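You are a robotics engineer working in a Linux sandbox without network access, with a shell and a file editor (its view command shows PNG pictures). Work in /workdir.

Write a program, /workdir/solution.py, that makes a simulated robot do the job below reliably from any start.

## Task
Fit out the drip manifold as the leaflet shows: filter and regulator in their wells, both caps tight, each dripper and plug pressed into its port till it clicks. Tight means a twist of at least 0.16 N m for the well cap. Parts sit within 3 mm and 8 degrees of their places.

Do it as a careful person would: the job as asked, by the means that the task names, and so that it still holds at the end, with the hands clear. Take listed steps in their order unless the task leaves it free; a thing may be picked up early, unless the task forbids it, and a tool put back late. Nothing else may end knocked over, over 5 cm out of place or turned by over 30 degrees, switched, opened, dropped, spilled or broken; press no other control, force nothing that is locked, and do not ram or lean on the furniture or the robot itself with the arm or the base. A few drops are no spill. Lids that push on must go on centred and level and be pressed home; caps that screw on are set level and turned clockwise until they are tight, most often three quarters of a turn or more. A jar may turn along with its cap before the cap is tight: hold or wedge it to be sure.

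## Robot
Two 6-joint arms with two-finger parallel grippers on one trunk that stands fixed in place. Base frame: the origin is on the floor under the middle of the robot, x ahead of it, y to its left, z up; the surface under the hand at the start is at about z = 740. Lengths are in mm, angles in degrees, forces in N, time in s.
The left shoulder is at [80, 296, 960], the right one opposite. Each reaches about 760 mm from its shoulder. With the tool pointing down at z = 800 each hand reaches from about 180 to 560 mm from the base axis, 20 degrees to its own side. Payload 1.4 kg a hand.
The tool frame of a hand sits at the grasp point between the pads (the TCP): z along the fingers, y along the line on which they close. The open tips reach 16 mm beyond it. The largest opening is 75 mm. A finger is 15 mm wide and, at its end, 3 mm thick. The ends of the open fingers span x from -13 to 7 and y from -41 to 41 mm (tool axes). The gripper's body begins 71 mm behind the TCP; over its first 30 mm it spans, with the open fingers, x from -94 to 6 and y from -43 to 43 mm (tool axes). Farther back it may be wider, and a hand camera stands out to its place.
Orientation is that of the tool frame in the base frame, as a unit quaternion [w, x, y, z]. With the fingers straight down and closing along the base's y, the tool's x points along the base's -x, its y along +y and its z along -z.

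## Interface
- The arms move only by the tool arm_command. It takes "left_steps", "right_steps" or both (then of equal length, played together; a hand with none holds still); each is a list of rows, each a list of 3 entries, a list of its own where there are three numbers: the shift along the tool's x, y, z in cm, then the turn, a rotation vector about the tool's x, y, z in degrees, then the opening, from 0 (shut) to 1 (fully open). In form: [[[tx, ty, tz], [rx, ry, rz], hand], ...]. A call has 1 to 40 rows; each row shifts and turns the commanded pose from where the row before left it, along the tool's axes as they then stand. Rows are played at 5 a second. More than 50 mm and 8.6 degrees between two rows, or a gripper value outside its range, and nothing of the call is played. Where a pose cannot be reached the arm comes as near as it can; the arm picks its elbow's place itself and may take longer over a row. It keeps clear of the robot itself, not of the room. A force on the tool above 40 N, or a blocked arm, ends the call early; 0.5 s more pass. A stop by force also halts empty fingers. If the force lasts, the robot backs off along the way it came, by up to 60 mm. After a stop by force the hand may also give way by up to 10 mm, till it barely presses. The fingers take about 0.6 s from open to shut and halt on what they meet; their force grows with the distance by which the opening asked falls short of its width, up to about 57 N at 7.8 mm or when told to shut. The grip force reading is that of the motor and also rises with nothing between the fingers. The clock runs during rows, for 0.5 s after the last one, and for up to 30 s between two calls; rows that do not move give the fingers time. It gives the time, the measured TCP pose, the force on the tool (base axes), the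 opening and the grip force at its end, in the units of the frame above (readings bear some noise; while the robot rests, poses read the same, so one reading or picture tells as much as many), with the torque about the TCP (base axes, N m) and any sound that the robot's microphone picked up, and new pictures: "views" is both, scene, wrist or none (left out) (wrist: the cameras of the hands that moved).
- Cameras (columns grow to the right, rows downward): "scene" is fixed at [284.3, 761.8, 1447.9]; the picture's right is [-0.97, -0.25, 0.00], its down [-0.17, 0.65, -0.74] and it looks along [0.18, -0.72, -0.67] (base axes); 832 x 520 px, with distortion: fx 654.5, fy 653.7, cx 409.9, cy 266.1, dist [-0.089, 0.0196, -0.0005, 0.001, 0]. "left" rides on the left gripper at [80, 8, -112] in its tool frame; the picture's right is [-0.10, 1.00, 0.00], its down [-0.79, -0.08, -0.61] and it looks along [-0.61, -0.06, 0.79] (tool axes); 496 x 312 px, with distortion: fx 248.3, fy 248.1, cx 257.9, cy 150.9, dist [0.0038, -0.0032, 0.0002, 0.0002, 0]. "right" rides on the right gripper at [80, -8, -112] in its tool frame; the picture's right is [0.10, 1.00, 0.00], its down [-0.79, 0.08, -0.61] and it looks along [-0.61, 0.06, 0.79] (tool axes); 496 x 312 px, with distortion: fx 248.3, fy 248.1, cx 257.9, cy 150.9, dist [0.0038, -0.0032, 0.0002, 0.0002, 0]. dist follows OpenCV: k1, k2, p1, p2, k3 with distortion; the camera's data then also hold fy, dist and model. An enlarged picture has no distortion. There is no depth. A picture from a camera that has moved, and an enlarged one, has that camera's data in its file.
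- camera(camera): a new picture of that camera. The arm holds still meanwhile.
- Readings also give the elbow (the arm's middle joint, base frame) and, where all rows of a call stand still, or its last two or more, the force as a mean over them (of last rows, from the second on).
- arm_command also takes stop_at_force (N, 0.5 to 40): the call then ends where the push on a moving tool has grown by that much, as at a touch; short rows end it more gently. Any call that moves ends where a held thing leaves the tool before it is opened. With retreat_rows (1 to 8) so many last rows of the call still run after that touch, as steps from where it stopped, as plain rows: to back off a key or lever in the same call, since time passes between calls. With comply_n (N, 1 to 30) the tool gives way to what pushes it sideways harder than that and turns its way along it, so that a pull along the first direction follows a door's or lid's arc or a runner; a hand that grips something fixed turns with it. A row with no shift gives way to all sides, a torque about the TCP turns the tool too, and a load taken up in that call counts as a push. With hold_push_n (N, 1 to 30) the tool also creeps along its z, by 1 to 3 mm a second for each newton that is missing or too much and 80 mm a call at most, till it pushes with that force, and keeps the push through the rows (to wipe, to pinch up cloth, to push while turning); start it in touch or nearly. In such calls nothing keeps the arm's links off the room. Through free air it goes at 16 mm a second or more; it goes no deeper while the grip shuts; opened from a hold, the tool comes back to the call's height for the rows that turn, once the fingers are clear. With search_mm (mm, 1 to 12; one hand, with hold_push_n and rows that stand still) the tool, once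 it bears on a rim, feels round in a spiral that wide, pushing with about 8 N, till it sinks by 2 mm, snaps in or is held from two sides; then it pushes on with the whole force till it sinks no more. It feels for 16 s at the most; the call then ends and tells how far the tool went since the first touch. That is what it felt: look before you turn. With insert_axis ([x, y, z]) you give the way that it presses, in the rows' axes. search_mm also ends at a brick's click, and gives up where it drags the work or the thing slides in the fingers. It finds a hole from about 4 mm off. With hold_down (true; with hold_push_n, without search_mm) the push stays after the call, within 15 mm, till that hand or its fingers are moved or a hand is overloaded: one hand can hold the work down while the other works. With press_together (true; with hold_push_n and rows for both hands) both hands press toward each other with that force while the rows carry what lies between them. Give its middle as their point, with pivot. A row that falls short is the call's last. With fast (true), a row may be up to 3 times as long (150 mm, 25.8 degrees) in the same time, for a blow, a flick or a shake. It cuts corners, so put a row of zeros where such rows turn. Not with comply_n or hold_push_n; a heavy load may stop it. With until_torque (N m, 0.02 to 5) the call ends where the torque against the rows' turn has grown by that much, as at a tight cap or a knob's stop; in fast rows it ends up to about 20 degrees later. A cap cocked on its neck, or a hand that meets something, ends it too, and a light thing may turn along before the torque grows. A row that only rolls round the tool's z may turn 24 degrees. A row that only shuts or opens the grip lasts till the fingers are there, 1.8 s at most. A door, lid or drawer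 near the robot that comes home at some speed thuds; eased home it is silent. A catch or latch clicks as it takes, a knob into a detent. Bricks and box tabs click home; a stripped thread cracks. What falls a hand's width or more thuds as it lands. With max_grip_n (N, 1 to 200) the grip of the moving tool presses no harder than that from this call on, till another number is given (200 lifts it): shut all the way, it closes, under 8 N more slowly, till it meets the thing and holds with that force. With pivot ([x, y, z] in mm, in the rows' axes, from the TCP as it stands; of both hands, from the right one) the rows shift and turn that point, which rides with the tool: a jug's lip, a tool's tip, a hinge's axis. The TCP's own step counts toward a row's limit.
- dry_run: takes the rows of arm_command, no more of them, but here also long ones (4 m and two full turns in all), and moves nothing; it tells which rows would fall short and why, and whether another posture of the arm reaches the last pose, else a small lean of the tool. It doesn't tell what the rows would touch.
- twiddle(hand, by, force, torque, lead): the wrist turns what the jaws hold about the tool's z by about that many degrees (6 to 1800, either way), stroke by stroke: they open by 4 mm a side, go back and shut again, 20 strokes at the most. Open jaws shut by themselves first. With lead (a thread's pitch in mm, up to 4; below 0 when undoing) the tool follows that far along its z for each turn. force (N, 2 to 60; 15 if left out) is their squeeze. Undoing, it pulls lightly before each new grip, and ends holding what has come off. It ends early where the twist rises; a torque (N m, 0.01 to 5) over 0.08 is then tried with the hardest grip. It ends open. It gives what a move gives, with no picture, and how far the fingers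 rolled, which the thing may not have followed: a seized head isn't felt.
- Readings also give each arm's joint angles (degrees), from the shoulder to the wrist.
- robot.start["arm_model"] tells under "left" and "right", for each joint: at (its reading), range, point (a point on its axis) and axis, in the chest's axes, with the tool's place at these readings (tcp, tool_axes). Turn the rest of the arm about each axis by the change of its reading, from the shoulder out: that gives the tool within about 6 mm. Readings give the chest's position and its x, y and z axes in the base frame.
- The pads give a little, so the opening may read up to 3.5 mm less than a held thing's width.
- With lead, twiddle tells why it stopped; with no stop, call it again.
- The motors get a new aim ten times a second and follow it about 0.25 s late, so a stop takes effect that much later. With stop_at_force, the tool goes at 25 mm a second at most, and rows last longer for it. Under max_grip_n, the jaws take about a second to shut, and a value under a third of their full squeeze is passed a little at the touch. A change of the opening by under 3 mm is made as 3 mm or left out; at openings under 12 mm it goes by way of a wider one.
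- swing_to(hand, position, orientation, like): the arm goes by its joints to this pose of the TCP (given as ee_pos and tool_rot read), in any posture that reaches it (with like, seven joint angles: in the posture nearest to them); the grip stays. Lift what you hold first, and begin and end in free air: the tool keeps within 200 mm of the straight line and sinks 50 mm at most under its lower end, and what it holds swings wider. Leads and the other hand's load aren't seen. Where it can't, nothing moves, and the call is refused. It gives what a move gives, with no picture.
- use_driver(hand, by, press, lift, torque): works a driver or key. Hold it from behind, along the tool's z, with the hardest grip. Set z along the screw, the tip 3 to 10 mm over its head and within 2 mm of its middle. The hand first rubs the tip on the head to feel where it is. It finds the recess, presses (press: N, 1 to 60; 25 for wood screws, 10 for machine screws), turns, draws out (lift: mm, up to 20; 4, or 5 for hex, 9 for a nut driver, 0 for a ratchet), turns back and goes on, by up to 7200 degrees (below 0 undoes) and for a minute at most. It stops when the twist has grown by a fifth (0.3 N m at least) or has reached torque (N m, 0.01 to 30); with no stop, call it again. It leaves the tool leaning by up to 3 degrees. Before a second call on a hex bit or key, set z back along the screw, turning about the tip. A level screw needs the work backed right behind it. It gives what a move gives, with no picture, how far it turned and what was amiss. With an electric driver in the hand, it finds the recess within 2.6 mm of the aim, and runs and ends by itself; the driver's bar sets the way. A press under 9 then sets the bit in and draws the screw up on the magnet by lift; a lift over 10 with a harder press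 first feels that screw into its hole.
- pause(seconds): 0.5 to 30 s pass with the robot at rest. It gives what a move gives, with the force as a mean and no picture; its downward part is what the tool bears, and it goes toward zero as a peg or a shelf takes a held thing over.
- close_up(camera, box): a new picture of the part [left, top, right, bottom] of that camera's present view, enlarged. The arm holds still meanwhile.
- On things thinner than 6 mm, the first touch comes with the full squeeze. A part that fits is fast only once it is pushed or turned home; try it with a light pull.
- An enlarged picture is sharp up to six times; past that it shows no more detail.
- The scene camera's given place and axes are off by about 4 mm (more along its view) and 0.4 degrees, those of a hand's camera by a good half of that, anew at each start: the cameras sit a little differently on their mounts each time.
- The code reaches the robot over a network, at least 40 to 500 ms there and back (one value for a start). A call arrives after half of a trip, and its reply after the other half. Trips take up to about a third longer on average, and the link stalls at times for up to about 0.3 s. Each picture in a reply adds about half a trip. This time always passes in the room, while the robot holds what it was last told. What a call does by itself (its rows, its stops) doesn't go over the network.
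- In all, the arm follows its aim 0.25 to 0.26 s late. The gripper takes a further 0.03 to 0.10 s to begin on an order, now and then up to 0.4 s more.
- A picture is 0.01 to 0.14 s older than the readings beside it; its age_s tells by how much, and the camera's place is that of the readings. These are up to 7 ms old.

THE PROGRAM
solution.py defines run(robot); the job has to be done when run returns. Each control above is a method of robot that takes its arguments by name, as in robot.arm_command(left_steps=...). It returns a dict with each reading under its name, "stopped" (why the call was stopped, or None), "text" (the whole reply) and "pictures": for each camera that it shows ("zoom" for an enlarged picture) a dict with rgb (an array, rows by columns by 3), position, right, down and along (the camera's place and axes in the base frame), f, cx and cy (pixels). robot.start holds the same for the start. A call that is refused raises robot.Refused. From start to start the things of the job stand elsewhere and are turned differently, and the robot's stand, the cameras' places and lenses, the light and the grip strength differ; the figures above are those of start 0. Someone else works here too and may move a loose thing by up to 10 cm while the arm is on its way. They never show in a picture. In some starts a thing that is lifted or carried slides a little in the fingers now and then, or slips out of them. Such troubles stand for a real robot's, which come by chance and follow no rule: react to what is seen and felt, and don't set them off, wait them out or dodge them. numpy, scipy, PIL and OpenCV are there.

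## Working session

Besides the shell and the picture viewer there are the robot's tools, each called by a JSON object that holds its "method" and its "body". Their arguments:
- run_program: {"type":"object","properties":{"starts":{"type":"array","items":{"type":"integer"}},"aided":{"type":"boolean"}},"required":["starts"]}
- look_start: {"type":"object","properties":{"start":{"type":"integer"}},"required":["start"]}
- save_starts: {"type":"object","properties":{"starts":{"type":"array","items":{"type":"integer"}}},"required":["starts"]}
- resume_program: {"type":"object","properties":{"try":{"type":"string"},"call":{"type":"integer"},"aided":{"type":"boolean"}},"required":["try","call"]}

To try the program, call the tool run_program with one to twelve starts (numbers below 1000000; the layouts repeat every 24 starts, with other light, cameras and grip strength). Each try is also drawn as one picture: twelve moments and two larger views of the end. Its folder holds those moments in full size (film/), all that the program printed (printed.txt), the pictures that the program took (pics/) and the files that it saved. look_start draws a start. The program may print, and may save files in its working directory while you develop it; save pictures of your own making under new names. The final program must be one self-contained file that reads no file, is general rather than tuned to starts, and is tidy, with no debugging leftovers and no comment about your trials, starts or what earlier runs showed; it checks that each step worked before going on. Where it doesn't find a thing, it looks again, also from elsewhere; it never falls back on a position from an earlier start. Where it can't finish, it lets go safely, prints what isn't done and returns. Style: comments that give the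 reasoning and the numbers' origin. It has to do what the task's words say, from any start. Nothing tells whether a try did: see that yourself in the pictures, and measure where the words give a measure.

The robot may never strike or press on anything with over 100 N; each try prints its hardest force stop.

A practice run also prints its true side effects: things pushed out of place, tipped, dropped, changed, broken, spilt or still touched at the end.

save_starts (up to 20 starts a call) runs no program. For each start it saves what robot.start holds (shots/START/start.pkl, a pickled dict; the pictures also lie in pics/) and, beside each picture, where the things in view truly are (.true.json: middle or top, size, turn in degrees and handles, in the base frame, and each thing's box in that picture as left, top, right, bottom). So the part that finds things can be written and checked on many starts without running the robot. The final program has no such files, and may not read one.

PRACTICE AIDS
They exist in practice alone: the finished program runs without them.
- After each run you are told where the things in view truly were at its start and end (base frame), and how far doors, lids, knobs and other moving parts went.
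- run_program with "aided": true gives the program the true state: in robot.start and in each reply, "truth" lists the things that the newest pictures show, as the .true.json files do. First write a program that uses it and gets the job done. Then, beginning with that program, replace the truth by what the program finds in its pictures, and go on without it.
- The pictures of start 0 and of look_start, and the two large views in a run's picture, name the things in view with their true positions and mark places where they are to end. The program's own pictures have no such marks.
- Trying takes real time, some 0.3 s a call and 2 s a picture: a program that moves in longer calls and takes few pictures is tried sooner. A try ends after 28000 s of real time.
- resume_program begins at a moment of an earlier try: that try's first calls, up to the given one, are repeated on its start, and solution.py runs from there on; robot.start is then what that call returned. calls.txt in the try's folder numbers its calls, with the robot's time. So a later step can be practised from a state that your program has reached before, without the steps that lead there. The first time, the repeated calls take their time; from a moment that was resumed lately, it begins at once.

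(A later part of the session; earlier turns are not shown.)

```bash
cd /workdir && for s in 0 4 8 17; do echo == $s; grep -v "sight True q 0.[789]\|dripper q 0.[789].*err \[ *-\?[01]\.[0-9]* \+-\?[01]\.\|^ *\(9\|1[0-9]\|8\)\.. .*\(dripper\|regulator\) q 0.[6789]\| res " runs/011_start$s/log.txt | tr -s ' ' | sed 's/at \[[^]]*\]//' | cut -c1-170; done; grep " res " runs/011_start0/log.txt | tr -s ' '
```

```text
== 0
 9.8 #6 rest filter q 0.19  yaw -148 tilt 90.0 | TRUE err [ 136.8 -168.1 -15. ] yaw -97.0 tilt 0 o002
 9.8 #7 rest filter q 0.81  yaw 113 tilt 0.5 | TRUE err [-5.2 0.2 0.4] yaw -97.0 tilt 0 o003
 9.8 #7 rest plug q 0.00  yaw 59 tilt 54.0 | TRUE err [ 51.5 204.7 -0. ] yaw 73.0 tilt 90 o004
 9.8 #8 rest plug q 0.29  yaw 107 tilt 54.0 | TRUE err [-6.2 2. -0. ] yaw -164.0 tilt 90 o005
 9.8 #9 rest plug q 0.12  yaw -137 tilt 54.0 | TRUE err [-5.9 -1.3 -0. ] yaw 73.0 tilt 90 o006
 9.8 #18 rest cap q 0.54  yaw -87 tilt 179.6 | TRUE err [-5.1 0. -0.2] yaw -178.0 tilt 0 o014
 9.8 #19 rest cap q 0.63  yaw 106 tilt 0.1 | TRUE err [-5.9 1.4 0.2] yaw -89.0 tilt 0 o015
 9.8 #20 rest plug q 0.29  yaw 107 tilt 54.0 | TRUE err [-6.2 2. -0. ] yaw -164.0 tilt 90 o016
 9.8 #21 rest plug q 0.19  yaw -137 tilt 54.0 | TRUE err [-5.9 -1.3 -0. ] yaw 73.0 tilt 90 o017
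 9.8 #22 rest plug q 0.00  yaw 16 tilt 180.0 | TRUE err [275.4 267.4 3.4] yaw 73.0 tilt 90 o018
 9.8 #24 rest plug q 0.29  yaw 107 tilt 54.0 | TRUE err [-6.2 2. -0. ] yaw -164.0 tilt 90 o019
 9.8 #25 rest plug q 0.23  yaw 105 tilt 54.0 | TRUE err [-19.9 38.9 35.8] yaw 73.0 tilt 90 o020
 9.8 #27 rest plug q 0.42  yaw -32 tilt 54.0 | TRUE err [-11.3 2.3 -0. ] yaw -164.0 tilt 90 o021
 68.6 #40 mount [ 0.11 -0.86 1.29] 0.5586854460093896
 108.8 #53 mount [-0.55 0.17 2.61] 0.5608718766613503
 130.6 #58 rest plug q 0.00  yaw 180 tilt 90.0 | TRUE err [304.8 67.3 0.3] yaw 73.0 tilt 90 o034
 130.6 #59 rest plug q 0.00  yaw -0 tilt 90.0 | TRUE err [249.7 67.7 0.3] yaw 73.0 tilt 90 o035
 136.2 #62 rest plug q 0.00  yaw 105 tilt 90.0 | TRUE err [ 0.3 -1.6 0.7] yaw -164.0 tilt 90 o036
 139.4 #65 rest plug q 0.00  yaw -107 tilt 90.0 | TRUE err [ 1. -1.5 0.5] yaw 73.0 tilt 90 o037
 139.4 #66 rest plug q 0.15  yaw 105 tilt 89.9 | TRUE err [ 0.9 -0.1 0.4] yaw -164.0 tilt 90 o038
 139.4 #67 rest plug q 0.00  yaw 89 tilt 90.0 | TRUE err [-278.9 -148.3 0.4] yaw -164.0 tilt 90 o039
 143.0 #70 rest plug q 0.00  yaw 89 tilt 54.0 | TRUE err [ 81.6 209.1 -0. ] yaw 73.0 tilt 90 o040
 143.0 #71 rest plug q 0.08  yaw 105 tilt 90.0 | TRUE err [ 1.9 -2.4 0.6] yaw -164.0 tilt 90 o041
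 145.8 #74 rest plug q 0.00  yaw 105 tilt 89.9 | TRUE err [-0.3 0.1 0.4] yaw -164.0 tilt 90 o042
 145.8 #75 rest plug q 0.00  yaw -107 tilt 90.0 | TRUE err [-0.4 -1.1 0.4] yaw 73.0 tilt 90 o043
 145.8 #76 rest plug q 0.00  yaw 15 tilt 54.0 | TRUE err [106.6 260.5 -0. ] yaw 73.0 tilt 90 o044
 145.8 #77 rest plug q 0.00  yaw 120 tilt 54.0 | TRUE err [ 62. 272.2 -0. ] yaw 73.0 tilt 90 o045
 145.8 #78 rest plug q 0.00  yaw 60 tilt 54.0 | TRUE err [-280.5 -133. -0. ] yaw -164.0 tilt 90 o046
 153.8 #81 rest plug q 0.00 o047
 153.8 #82 rest plug q 0.00  yaw -107 tilt 90.1 | TRUE err [ 2.1 -1.7 0.1] yaw 73.0 tilt 90 o048
 159.1 #85 rest plug q 0.00  yaw -107 tilt 90.0 | TRUE err [ 1.4 -2.7 0.6] yaw 73.0 tilt 90 o049
 173.9 #89 rest plug q 0.00  yaw -22 tilt 90.0 | TRUE err [162.4 218.9 0.3] yaw 73.0 tilt 90 o050
 173.9 #90 rest plug q 0.00  yaw 61 tilt 54.0 | TRUE err [ 76.2 342.7 -0. ] yaw 73.0 tilt 90 o051
 173.9 #91 rest plug q 0.00  yaw 0 tilt 54.0 | TRUE err [196.8 300.6 -0. ] yaw -164.0 tilt 90 o052
 173.9 #92 rest plug q 0.00  yaw 30 tilt 54.0 | TRUE err [ 90.3 348.3 -0. ] yaw 73.0 tilt 90 o053
 180.7 #95 rest plug q 0.00  yaw -140 tilt 54.0 | TRUE err [ 0.1 -4.6 -0. ] yaw 73.0 tilt 90 o054
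 180.7 #96 rest plug q 0.00  yaw -65 tilt 90.0 | TRUE err [150.7 421.7 0.3] yaw 73.0 tilt 90 o055
 185.4 #99 rest plug q 0.00  yaw -108 tilt 89.9 | TRUE err [-1.5 0.5 0.5] yaw 73.0 tilt 90 o056
 185.4 #100 rest plug q 0.54  yaw 105 tilt 90.0 | TRUE err [-0. 1.4 0.2] yaw -164.0 tilt 90 o057
 190.2 #103 rest plug q 0.00  yaw 178 tilt 90.0 | TRUE err [161.4 424.7 0.3] yaw 73.0 tilt 90 o058
 190.2 #104 rest plug q 0.00  yaw -31 tilt 90.0 | TRUE err [193.3 395.3 0.3] yaw 73.0 tilt 90 o059
 190.2 #105 rest plug q 0.00  yaw 90 tilt 90.0 | TRUE err [187.3 476. 0.3] yaw 73.0 tilt 90 o060
 190.2 #106 rest plug q 0.00  yaw 130 tilt 54.0 | TRUE err [157.8 410.5 -0. ] yaw 73.0 tilt 90 o061
 196.4 #109 rest plug q 0.00  yaw -137 tilt 54.0 | TRUE err [159.4 171.5 0. ] yaw 73.0 tilt 90 o062
 196.4 #110 rest plug q 0.00  yaw -157 tilt 54.0 | TRUE err [159.4 160.6 0.2] yaw 73.0 tilt 90 o063
 196.4 #111 rest plug q 0.00  yaw -136 tilt 54.0 | TRUE err [156.2 475.3 -0. ] yaw 73.0 tilt 90 o064
 196.4 #112 rest plug q 0.00  yaw 70 tilt 90.0 | TRUE err [153.3 466.8 0.3] yaw 73.0 tilt 90 o065
 202.1 #115 rest plug q 0.00  yaw -61 tilt 90.0 | TRUE err [150.5 379.9 0.3] yaw 73.0 tilt 90 o066
 202.1 #116 rest plug q 0.00  yaw -150 tilt 90.0 | TRUE err [-206.3 469.7 0.3] yaw -164.0 tilt 90 o067
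 202.1 #117 rest plug q 0.00  yaw 90 tilt 90.0 | TRUE err [-286.9 557.4 0.3] yaw -164.0 tilt 90 o068
 202.1 #118 rest plug q 0.00  yaw 167 tilt 54.0 | TRUE err [-255.9 477.3 -0. ] yaw -164.0 tilt 90 o069
 224.6 #125 rest plug q 0.00  yaw -37 tilt 54.0 | TRUE err [269.6 67. -0. ] yaw 73.0 tilt 90 o070
 224.6 #126 rest plug q 0.00  yaw 29 tilt 54.0 | TRUE err [230.4 159.1 0. ] yaw 73.0 tilt 90 o071
 244.7 #132 rest plug q 0.00  yaw -164 tilt 90.0 | TRUE err [-202.3 475.1 0.3] yaw -164.0 tilt 90 o072
 244.7 #133 rest plug q 0.00  yaw 3 tilt 90.0 | TRUE err [249.4 476. 0.4] yaw 73.0 tilt 90 o073
 244.7 #134 rest plug q 0.00  yaw 15 tilt 90.0 | TRUE err [254.4 468.9 0.3] yaw 73.0 tilt 90 o074
 244.7 #135 rest plug q 0.00  yaw -0 tilt 54.0 | TRUE err [-203.1 472.8 -0. ] yaw -164.0 tilt 90 o075
 251.7 #138 rest plug q 0.00  yaw 93 tilt 90.0 | TRUE err [159.7 466.8 0.4] yaw 73.0 tilt 90 o076
 251.7 #139 rest plug q 0.00 o077
 256.0 #142 rest plug q 0.00  yaw -15 tilt 54.0 | TRUE err [-209.7 475. -0. ] yaw -164.0 tilt 90 o078
 256.0 #142 cpu 45.46139718 parts 11 manifold [481.79 98.23 739.89] [-0.04 0.03 -0.48] block [ 489.71 -182.02 740.09] leaflet [1022.18 -263. 867.85]
 256.0 #142 [-0.71 -0.77 0.21 -1.9 0.2 4.48] [0. 0.08 0.07 0.23 0. 0. ]
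 256.0 #142 [ 0.15 0.12 -0.36 -0.31 -0.93 0.27] [0. 0.02 0.06 0.17 0. 0. ]
 279.6 #152 rest blue dripper q 0.87  yaw -166 tilt 90.0 | TRUE err [ 2. -3.8 -0.7] yaw -165.0 tilt 90 o082
 283.5 #154 rest plug q 0.32  yaw 105 tilt 90.0 | TRUE err [ 1.2 -1.9 0.4] yaw -164.0 tilt 90 o083
 299.5 #157 rest filter q 0.65  yaw 34 tilt 0.3 | TRUE err [ 2.4 -2.4 -1.8] yaw -97.0 tilt 0 o084
 303.6 #159 rest regulator q 0.84  yaw -118 tilt 179.7 | TRUE err [ 2.8 0.7 -0.2] yaw 32.0 tilt 0 o085
 308.8 #163 rest blue dripper q 0.91  yaw 53 tilt 90.1 | TRUE err [ 2.3 -1.2 0.7] yaw 53.0 tilt 90 o087
 312.2 #165 rest cap q 0.49  yaw 123 tilt 180.0 | TRUE err [ 7.2 -0.9 -1. ] yaw -178.0 tilt 0 o088
 315.2 #167 rest cap q 0.63  yaw 69 tilt 0.1 | TRUE err [ 4. -1.5 -0.2] yaw -89.0 tilt 0 o089
== 4
 11.5 #6 rest filter q 0.00 o002
 11.5 #6 rest plug q 0.00  yaw 38 tilt 90.0 | TRUE err [ 1.9 -1.6 0.3] yaw -142.0 tilt 90 o003
 11.5 #7 rest filter q 0.00 o004
 11.5 #7 rest plug q 0.00  yaw -42 tilt 89.9 | TRUE err [ 3.8 -0.6 0.3] yaw 137.0 tilt 90 o005
 11.5 #8 rest cap q 0.59  yaw -100 tilt 179.6 | TRUE err [ 2.5 -1.5 -0.2] yaw -104.0 tilt 0 o006
 11.5 #9 rest cap q 0.55  yaw -95 tilt 179.7 | TRUE err [ 3.5 -0.4 -0.2] yaw -83.0 tilt 0 o007
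 11.5 #18 rest filter q 0.82  yaw 72 tilt 0.6 | TRUE err [ 1. -2.3 0.3] yaw 45.0 tilt 0 o015
 11.5 #18 rest plug q 0.00  yaw 12 tilt 54.0 | TRUE err [201.2 118. 0. ] yaw -142.0 tilt 90 o016
 11.5 #19 rest plug q 0.00  yaw 38 tilt 90.1 | TRUE err [ 2. -1.6 0.2] yaw -142.0 tilt 90 o017
 11.5 #20 rest plug q 0.00  yaw -42 tilt 90.0 | TRUE err [ 3.7 -0.7 0.2] yaw 137.0 tilt 90 o018
 11.5 #22 rest plug q 0.00  yaw -42 tilt 89.9 | TRUE err [ 3.8 -0.7 0.3] yaw 137.0 tilt 90 o019
 11.5 #23 rest plug q 0.00  yaw 38 tilt 90.0 | TRUE err [ 2. -1.6 0.3] yaw -142.0 tilt 90 o020
 11.5 #25 rest plug q 0.00  yaw 38 tilt 90.0 | TRUE err [ 2. -1.6 0.2] yaw -142.0 tilt 90 o021
 11.5 #26 rest plug q 0.00  yaw -42 tilt 89.9 | TRUE err [ 3.7 -0.8 0.3] yaw 137.0 tilt 90 o022
 70.6 #38 mount [-0.21 0.1 0.54] 0.5605358062854199
 101.0 #52 mount [-0.96 1.51 1.13] 0.44659685863874343
 119.0 #57 rest plug q 0.00  yaw 38 tilt 90.0 | TRUE err [-5.8 -0.5 0.7] yaw -142.0 tilt 90 o035
 123.4 #60 rest plug q 0.00  yaw -43 tilt 90.0 | TRUE err [-9.8 -3.6 0.7] yaw 137.0 tilt 90 o036
 127.5 #63 rest plug q 0.00  yaw 37 tilt 89.9 | TRUE err [-5. -0.6 0.6] yaw -142.0 tilt 90 o037
 131.9 #66 rest plug q 0.00  yaw -44 tilt 90.0 | TRUE err [-9.3 -3.1 0.9] yaw 137.0 tilt 90 o038
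 138.6 #71 rest plug q 0.00  yaw -44 tilt 90.0 | TRUE err [-9.3 -6.2 0.7] yaw 137.0 tilt 90 o039
 156.0 #76 rest plug q 0.00  yaw 44 tilt 90.0 | TRUE err [-208.2 74.3 0.3] yaw -142.0 tilt 90 o040
 156.0 #77 rest plug q 0.38  yaw 46 tilt 90.0 | TRUE err [-159.4 -178.6 0.3] yaw 137.0 tilt 90 o041
 156.0 #78 rest plug q 0.00  yaw -16 tilt 54.0 | TRUE err [-143.4 -271.2 -0.1] yaw 137.0 tilt 90 o042
 156.0 #79 rest plug q 0.08  yaw -18 tilt 54.0 | TRUE err [-135.3 -217.8 -0.1] yaw 137.0 tilt 90 o043
 177.9 #86 rest plug q 0.00  yaw -44 tilt 90.0 | TRUE err [-8.8 -4.5 0.4] yaw 137.0 tilt 90 o044
 182.9 #89 rest plug q 0.00  yaw 37 tilt 90.0 | TRUE err [-5.7 1.6 0.7] yaw -142.0 tilt 90 o045
 187.4 #92 rest plug q 0.00  yaw -57 tilt 54.0 | TRUE err [399.5 205.2 -0. ] yaw 137.0 tilt 90 o046
 187.4 #93 rest plug q 0.00  yaw 15 tilt 54.0 | TRUE err [ 0.1 -1. 0.1] yaw -142.0 tilt 90 o047
 194.3 #96 rest plug q 0.00  yaw -118 tilt 180.0 | TRUE err [558.4 203.8 3.5] yaw 137.0 tilt 90 o048
 202.0 #99 rest plug q 0.00  yaw 37 tilt 90.1 | TRUE err [-7. 1.9 0.3] yaw -142.0 tilt 90 o049
 218.8 #106 rest plug q 0.00 o050
 233.8 #110 rest plug q 0.00  yaw 60 tilt 90.0 | TRUE err [359.4 473.3 0.3] yaw -142.0 tilt 90 o051
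 233.8 #111 rest plug q 0.00  yaw -15 tilt 90.0 | TRUE err [363.7 458.4 0.3] yaw -142.0 tilt 90 o052
 233.8 #111 cpu 37.315646152 parts 10 manifold [ 438.29 -305.97 740.26] [ -0.05 0.05 -45.54] block [ 245.5 -509.91 740.56] leaflet [ 743.83 -451.9 868. ]
 233.8 #111 [-0.26 -0.3 0.07 -0.81 -0.32 -0.13] [0. 0.08 0.07 0.2 0. 0. ]
 233.8 #111 [-0.79 -0.36 0.26 0.75 0.76 1.13] [0. 0.03 0.07 0.21 0. 0. ]
 247.6 #115 rest cap q 0.53  yaw -7 tilt 180.0 | TRUE err [-6.9 -1.9 -1.1] yaw -104.0 tilt 0 o053
 251.2 #117 rest cap q 0.37  yaw 56 tilt 180.0 | TRUE err [-7.7 -4.7 -0.5] yaw -83.0 tilt 0 o054
 254.7 #119 rest red dripper q 0.88  yaw 109 tilt 90.0 | TRUE err [-8.8 -5.6 1. ] yaw 110.0 tilt 90 o055
 257.2 #121 rest red dripper q 0.88  yaw -176 tilt 89.9 | TRUE err [-9.8 -4.2 1. ] yaw -175.0 tilt 90 o056
 259.9 #123 rest green dripper q 0.85  yaw 113 tilt 89.9 | TRUE err [-11.6 -2.2 1. ] yaw 114.0 tilt 90 o057
 264.1 #125 rest green dripper q 0.87  yaw -63 tilt 89.9 | TRUE err [-8.1 -0.1 0.6] yaw -62.0 tilt 90 o058
 267.2 #127 rest blue dripper q 0.90  yaw 114 tilt 90.1 | TRUE err [-9.2 -2.2 0.5] yaw 114.0 tilt 90 o059
 270.8 #129 rest blue dripper q 0.73  yaw -121 tilt 89.9 | TRUE err [-8.9 -3.5 0.3] yaw -122.0 tilt 90 o060
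 278.4 #131 rest regulator q 0.71  yaw -41 tilt 0.2 | TRUE err [-3.7 -2. 0. ] yaw -112.0 tilt 0 o061
 281.1 #133 rest filter q 0.74  yaw -116 tilt 0.4 | TRUE err [-1.1 1.7 -0.4] yaw 45.0 tilt 0 o062
== 8
== 17
 10.5 #6 rest filter q 0.68  yaw 92 tilt 0.4 | TRUE err [-11.9 -0.9 0.4] yaw -45.0 tilt 0 o002
 10.5 #6 rest plug q 0.00  yaw 67 tilt 54.0 | TRUE err [ 13.1 121.3 -0. ] yaw -100.0 tilt 90 o003
 10.5 #7 rest plug q 0.00  yaw -67 tilt 90.0 | TRUE err [-12.9 -0.2 0.2] yaw 113.0 tilt 90 o004
 10.5 #8 rest plug q 0.00  yaw -120 tilt 54.0 | TRUE err [-107.8 -272.1 0.2] yaw -100.0 tilt 90 o005
 10.5 #9 rest plug q 0.00  yaw 104 tilt 53.9 | TRUE err [-11.7 -0.4 -0. ] yaw -100.0 tilt 90 o006
 10.5 #18 rest cap q 0.60  yaw 128 tilt 0.3 | TRUE err [-12.3 0. 0.2] yaw -44.0 tilt 0 o014
 10.5 #19 rest cap q 0.58  yaw -84 tilt 179.7 | TRUE err [-11.4 -0.5 -0.1] yaw -93.0 tilt 0 o015
 10.5 #20 rest plug q 0.00  yaw 104 tilt 53.9 | TRUE err [-11.7 -0.4 -0. ] yaw -100.0 tilt 90 o016
 10.5 #22 rest plug q 0.00  yaw -67 tilt 90.0 | TRUE err [-12.9 -0.2 0.2] yaw 113.0 tilt 90 o017
 10.5 #23 rest plug q 0.00  yaw 104 tilt 53.9 | TRUE err [-11.8 -0.2 -0. ] yaw -100.0 tilt 90 o018
 10.5 #25 rest plug q 0.00  yaw -67 tilt 90.0 | TRUE err [-12.9 -0.2 0.2] yaw 113.0 tilt 90 o019
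 10.5 #26 rest plug q 0.00  yaw 104 tilt 53.9 | TRUE err [-11.7 -0.2 -0. ] yaw -100.0 tilt 90 o020
 10.5 #27 rest plug q 0.00  yaw 119 tilt 90.0 | TRUE err [-119.5 527. 0.3] yaw -100.0 tilt 90 o021
 10.5 #28 rest plug q 0.00 o022
 89.2 #41 mount [ 0.22 -1.39 -0.1 ] 0.5002544529262086
 132.2 #54 mount [-0.21 -1.29 1.47] 0.6235588972431078
 154.7 #59 rest plug q 0.00  yaw -67 tilt 90.1 | TRUE err [-5.8 -8.3 0.6] yaw 113.0 tilt 90 o035
 164.8 #64 rest plug q 0.00  yaw 79 tilt 90.2 | TRUE err [-18.2 -1.1 1.2] yaw -100.0 tilt 90 o036
 164.8 #65 rest plug q 0.12  yaw -135 tilt 90.0 | TRUE err [-133.6 124.3 0.3] yaw 113.0 tilt 90 o037
 164.8 #66 rest plug q 0.00  yaw 150 tilt 90.0 | TRUE err [45.6 52.9 0.3] yaw -100.0 tilt 90 o038
 168.5 #69 rest plug q 0.00  yaw 79 tilt 90.1 | TRUE err [-17. -1.5 1.1] yaw -100.0 tilt 90 o039
 168.5 #70 rest plug q 0.05  yaw -121 tilt 90.0 | TRUE err [-161. 42.4 36.1] yaw 113.0 tilt 90 o040
 168.5 #71 rest plug q 0.00  yaw 60 tilt 90.0 | TRUE err [ 61.9 103.7 0.3] yaw -100.0 tilt 90 o041
 173.4 #74 rest plug q 0.00  yaw -67 tilt 90.0 | TRUE err [-20.7 -2. 0.4] yaw 113.0 tilt 90 o042
 173.4 #75 rest plug q 0.00  yaw -91 tilt 90.0 | TRUE err [ 37.2 124.5 0.3] yaw 113.0 tilt 90 o043
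 173.4 #76 rest plug q 0.00  yaw 123 tilt 54.0 | TRUE err [37.1 91.3 0. ] yaw 113.0 tilt 90 o044
 173.4 #77 rest plug q 0.00  yaw 123 tilt 54.0 | TRUE err [36.8 64.3 0. ] yaw 113.0 tilt 90 o045
 173.4 #78 rest plug q 0.00  yaw 90 tilt 90.0 | TRUE err [36.3 31.9 0.3] yaw 113.0 tilt 90 o046
 180.1 #81 rest plug q 0.00  yaw 163 tilt 54.0 | TRUE err [-4.2 -9.8 0. ] yaw 113.0 tilt 90 o047
 202.4 #88 rest plug q 0.00  yaw 59 tilt 90.0 | TRUE err [-67.3 239.7 0.3] yaw 113.0 tilt 90 o048
 202.4 #89 rest plug q 0.00  yaw -83 tilt 54.0 | TRUE err [-19. -3.7 -0. ] yaw 113.0 tilt 90 o049
 202.4 #90 rest plug q 0.00  yaw -90 tilt 90.0 | TRUE err [-54.5 200.3 0.3] yaw 113.0 tilt 90 o050
 209.9 #93 rest plug q 0.00  yaw 103 tilt 180.0 | TRUE err [147.2 222.2 3.5] yaw 113.0 tilt 90 o051
 209.9 #94 rest plug q 0.00  yaw -67 tilt 90.0 | TRUE err [-19.7 -0.8 -0.1] yaw 113.0 tilt 90 o052
 214.7 #97 rest plug q 0.09  yaw 79 tilt 90.0 | TRUE err [-15.8 -3.9 0.7] yaw -100.0 tilt 90 o053
 220.0 #100 rest plug q 0.00  yaw -92 tilt 54.0 | TRUE err [ 31.6 145.1 -0. ] yaw 113.0 tilt 90 o054
 220.0 #101 rest plug q 0.00  yaw -165 tilt 54.0 | TRUE err [133.9 445.6 -0. ] yaw -100.0 tilt 90 o055
 220.0 #102 rest plug q 0.00  yaw 120 tilt 90.0 | TRUE err [162.7 468.7 0.3] yaw -100.0 tilt 90 o056
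 220.0 #103 rest plug q 0.00  yaw 121 tilt 54.0 | TRUE err [ 36.9 200. -0. ] yaw 113.0 tilt 90 o057
 226.2 #106 rest plug q 0.00  yaw 97 tilt 180.0 | TRUE err [ 43. 206.2 3.5] yaw 113.0 tilt 90 o058
 230.3 #109 rest plug q 0.00  yaw 87 tilt 54.0 | TRUE err [-18.1 -1. -0.2] yaw -100.0 tilt 90 o059
 240.9 #113 rest plug q 0.00  yaw 121 tilt 54.0 | TRUE err [ 30.9 -197.9 -0. ] yaw 113.0 tilt 90 o060
 249.2 #118 rest plug q 0.00  yaw -61 tilt 90.0 | TRUE err [ -81.6 -117.6 0.3] yaw 113.0 tilt 90 o061
 249.2 #119 rest plug q 0.00  yaw -61 tilt 90.0 | TRUE err [ -59.6 -116. 0.3] yaw 113.0 tilt 90 o062
 267.2 #126 cpu 56.505693273999995 parts 10 manifold [463.21 46.95 740.42] [-0.03 0.32 -0.61] block [ 471.54 -233.82 740.52] leaflet [768.2 -58.86 866.8 ]
 267.2 #126 [-0.13 -0.27 0.37 2.27 -0.45 0.07] [0. 0.05 0.08 0.24 0. 0. ]
 267.2 #126 [-1.3 0. 0.48 3.72 1.65 2.19] [0. 0.02 0.08 0.16 0. 0. ]
 278.6 #130 rest red dripper q 0.85  yaw 93 tilt 89.9 | TRUE err [-16.4 -5.6 -1.1] yaw 94.0 tilt 90 o063
 283.1 #132 rest red dripper q 0.85  yaw -133 tilt 89.9 | TRUE err [-21.5 -1. 0.2] yaw -133.0 tilt 90 o064
 286.6 #134 rest green dripper q 0.91  yaw -95 tilt 90.0 | TRUE err [-19.6 -4. -0.9] yaw -95.0 tilt 90 o065
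 289.5 #136 rest green dripper q 0.78  yaw -42 tilt 90.0 | TRUE err [-22.7 -1.6 -0.9] yaw -42.0 tilt 90 o066
 293.7 #138 rest blue dripper q 0.88  yaw 153 tilt 89.9 | TRUE err [-15.2 -2. 0.8] yaw 153.0 tilt 90 o067
 305.9 #141 rest filter q 0.00  yaw 46 tilt 0.1 | TRUE err [-15.7 0.4 0.8] yaw -45.0 tilt 0 o068
 308.4 #143 rest regulator q 0.94  yaw -105 tilt 179.7 | TRUE err [-15.6 -2.1 0.6] yaw -50.0 tilt 0 o069
 311.7 #145 rest blue dripper q 0.88  yaw 70 tilt 90.1 | TRUE err [-17.8 -1.2 0.3] yaw 71.0 tilt 90 o070
 316.4 #147 rest cap q 0.66  yaw -69 tilt 179.7 | TRUE err [-14.6 -2.1 -2.6] yaw -44.0 tilt 0 o071
 320.1 #149 rest cap q 0.92  yaw 41 tilt 179.9 | TRUE err [-15.3 0. -2.1] yaw -93.0 tilt 0 o072
 256.0 #142 res [-700.1 328.57 428.69] [ 0.7 -0.28 0.12]
 256.0 #142 res [435.16 480.65 601.57] [ 0.11 -0.53 -0.01]
 256.0 #142 res [650.48 270.81 538.05] [ 0.34 -0.42 -0.06]
 256.0 #142 res [830.18 158.38 262.04] [ 0.28 -0.17 0.21]
 256.0 #142 res [ 806.08 -248.09 270.98] [ 0.26 -0.4 -0. ]
 256.0 #142 res [-328.64 -509.45 643.61] [ 0.44 -0.42 -0.2 ]
 256.0 #142 res [-339.88 545.5 607.83] [ 0.13 -0.45 0.13]
 256.0 #142 res [738.91 235.4 426.29] [ 0.2 -0.05 0.09]
 256.0 #142 res [ 794.06 -284.38 267.54] [ 0.54 -0.16 -0.53]
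 256.0 #142 res [ 449.41 -255.87 718.94] [ 0.22 -0.19 -0.09]
 256.0 #142 res [ 439.18 -549.28 537.62] [ 0.46 -0.3 -0.06]
 256.0 #142 res [-736.74 -240.82 425.42] [ 0.02 -0.29 0.08]
```

```bash
cd /workdir && ls -la . src dev runs && wc -l src/*.py
```

```text
.:
total 108
drwxr-xr-x  9 agent agent  4096 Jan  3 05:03 .
drwxr-xr-x 22 root  root   4096 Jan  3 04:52 ..
drwxr-xr-x  2 agent agent  4096 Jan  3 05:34 dev
drwxr-xr-x  2 agent agent  4096 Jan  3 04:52 pics
drwxr-xr-x 17 agent agent  4096 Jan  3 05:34 runs
drwxr-xr-x 26 agent agent  4096 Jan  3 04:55 shots
-rw-r--r--  1 agent agent 67331 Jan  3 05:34 solution.py
drwxr-xr-x  2 agent agent  4096 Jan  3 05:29 src
drwxr-xr-x  3 agent agent  4096 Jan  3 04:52 start0
drwxr-xr-x  2 agent agent  4096 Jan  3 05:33 v

dev:
total 116
drwxr-xr-x 2 agent agent 4096 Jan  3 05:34 .
drwxr-xr-x 9 agent agent 4096 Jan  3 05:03 ..
-rw-r--r-- 1 agent agent  286 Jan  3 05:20 build.py
-rw-r--r-- 1 agent agent 2035 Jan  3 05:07 bundle.py
-rw-r--r-- 1 agent agent 1869 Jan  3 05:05 c1.py
-rw-r--r-- 1 agent agent 2190 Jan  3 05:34 common.py
-rw-r--r-- 1 agent agent  860 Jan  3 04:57 e1.py
-rw-r--r-- 1 agent agent 1429 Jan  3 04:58 e2.py
-rw-r--r-- 1 agent agent 1408 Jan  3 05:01 e3.py
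-rw-r--r-- 1 agent agent 2492 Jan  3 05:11 e4.py
-rw-r--r-- 1 agent agent  541 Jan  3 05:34 ed.py
-rw-r--r-- 1 agent agent 2947 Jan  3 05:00 g1.py
-rw-r--r-- 1 agent agent 3613 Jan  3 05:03 g2.py
-rw-r--r-- 1 agent agent 2465 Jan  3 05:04 g3.py
-rw-r--r-- 1 agent agent 1263 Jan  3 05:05 g4.py
-rw-r--r-- 1 agent agent 1110 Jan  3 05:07 g5.py
-rw-r--r-- 1 agent agent 1520 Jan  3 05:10 g6.py
-rw-r--r-- 1 agent agent 2224 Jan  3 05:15 g7.py
-rw-r--r-- 1 agent agent 2996 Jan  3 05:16 g8.py
-rw-r--r-- 1 agent agent 2617 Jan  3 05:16 g9.py
-rw-r--r-- 1 agent agent 1177 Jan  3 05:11 k1.py
-rw-r--r-- 1 agent agent 5067 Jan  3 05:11 lib0.py
-rw-r--r-- 1 agent agent  688 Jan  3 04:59 mont.py
-rw-r--r-- 1 agent agent 3222 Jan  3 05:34 probe.py
-rw-r--r-- 1 agent agent  652 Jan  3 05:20 x0.py
-rw-r--r-- 1 agent agent  981 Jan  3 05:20 x1.py
-rw-r--r-- 1 agent agent  741 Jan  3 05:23 x2.py
-rw-r--r-- 1 agent agent 1477 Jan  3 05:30 x3.py

runs:
total 68
drwxr-xr-x 17 agent agent 4096 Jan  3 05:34 .
drwxr-xr-x  9 agent agent 4096 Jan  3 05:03 ..
drwxr-xr-x  4 agent agent 4096 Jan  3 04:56 003_start4
drwxr-xr-x  4 agent agent 4096 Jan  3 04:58 004_start0
drwxr-xr-x  4 agent agent 4096 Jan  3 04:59 005_start0
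drwxr-xr-x  4 agent agent 4096 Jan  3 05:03 006_start0
drwxr-xr-x  4 agent agent 4096 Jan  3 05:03 006_start12
drwxr-xr-x  4 agent agent 4096 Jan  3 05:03 006_start5
drwxr-xr-x  4 agent agent 4096 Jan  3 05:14 007_start0
drwxr-xr-x  4 agent agent 4096 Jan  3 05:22 008_start0
drwxr-xr-x  4 agent agent 4096 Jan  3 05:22 008_start12
drwxr-xr-x  4 agent agent 4096 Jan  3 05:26 009_start0
drwxr-xr-x  4 agent agent 4096 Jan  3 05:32 010_start0
drwxr-xr-x  4 agent agent 4096 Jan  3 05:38 011_start0
drwxr-xr-x  4 agent agent 4096 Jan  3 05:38 011_start17
drwxr-xr-x  4 agent agent 4096 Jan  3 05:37 011_start4
drwxr-xr-x  4 agent agent 4096 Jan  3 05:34 011_start8

src:
total 88
drwxr-xr-x 2 agent agent  4096 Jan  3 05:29 .
drwxr-xr-x 9 agent agent  4096 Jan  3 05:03 ..
-rw-r--r-- 1 agent agent  2248 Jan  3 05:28 10_geometry.py
-rw-r--r-- 1 agent agent  9058 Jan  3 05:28 20_solids.py
-rw-r--r-- 1 agent agent  5891 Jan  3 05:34 30_things.py
-rw-r--r-- 1 agent agent  9544 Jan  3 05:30 40_vision.py
-rw-r--r-- 1 agent agent  5093 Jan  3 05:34 45_finding.py
-rw-r--r-- 1 agent agent  5585 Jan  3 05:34 50_kinematics.py
-rw-r--r-- 1 agent agent  8174 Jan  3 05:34 55_arm.py
-rw-r--r-- 1 agent agent  4499 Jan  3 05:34 60_workplace.py
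-rw-r--r-- 1 agent agent 11885 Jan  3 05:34 65_eyes.py
   86 src/10_geometry.py
  193 src/20_solids.py
  106 src/30_things.py
  181 src/40_vision.py
   85 src/45_finding.py
  102 src/50_kinematics.py
  158 src/55_arm.py
   85 src/60_workplace.py
  211 src/65_eyes.py
 1207 total
```

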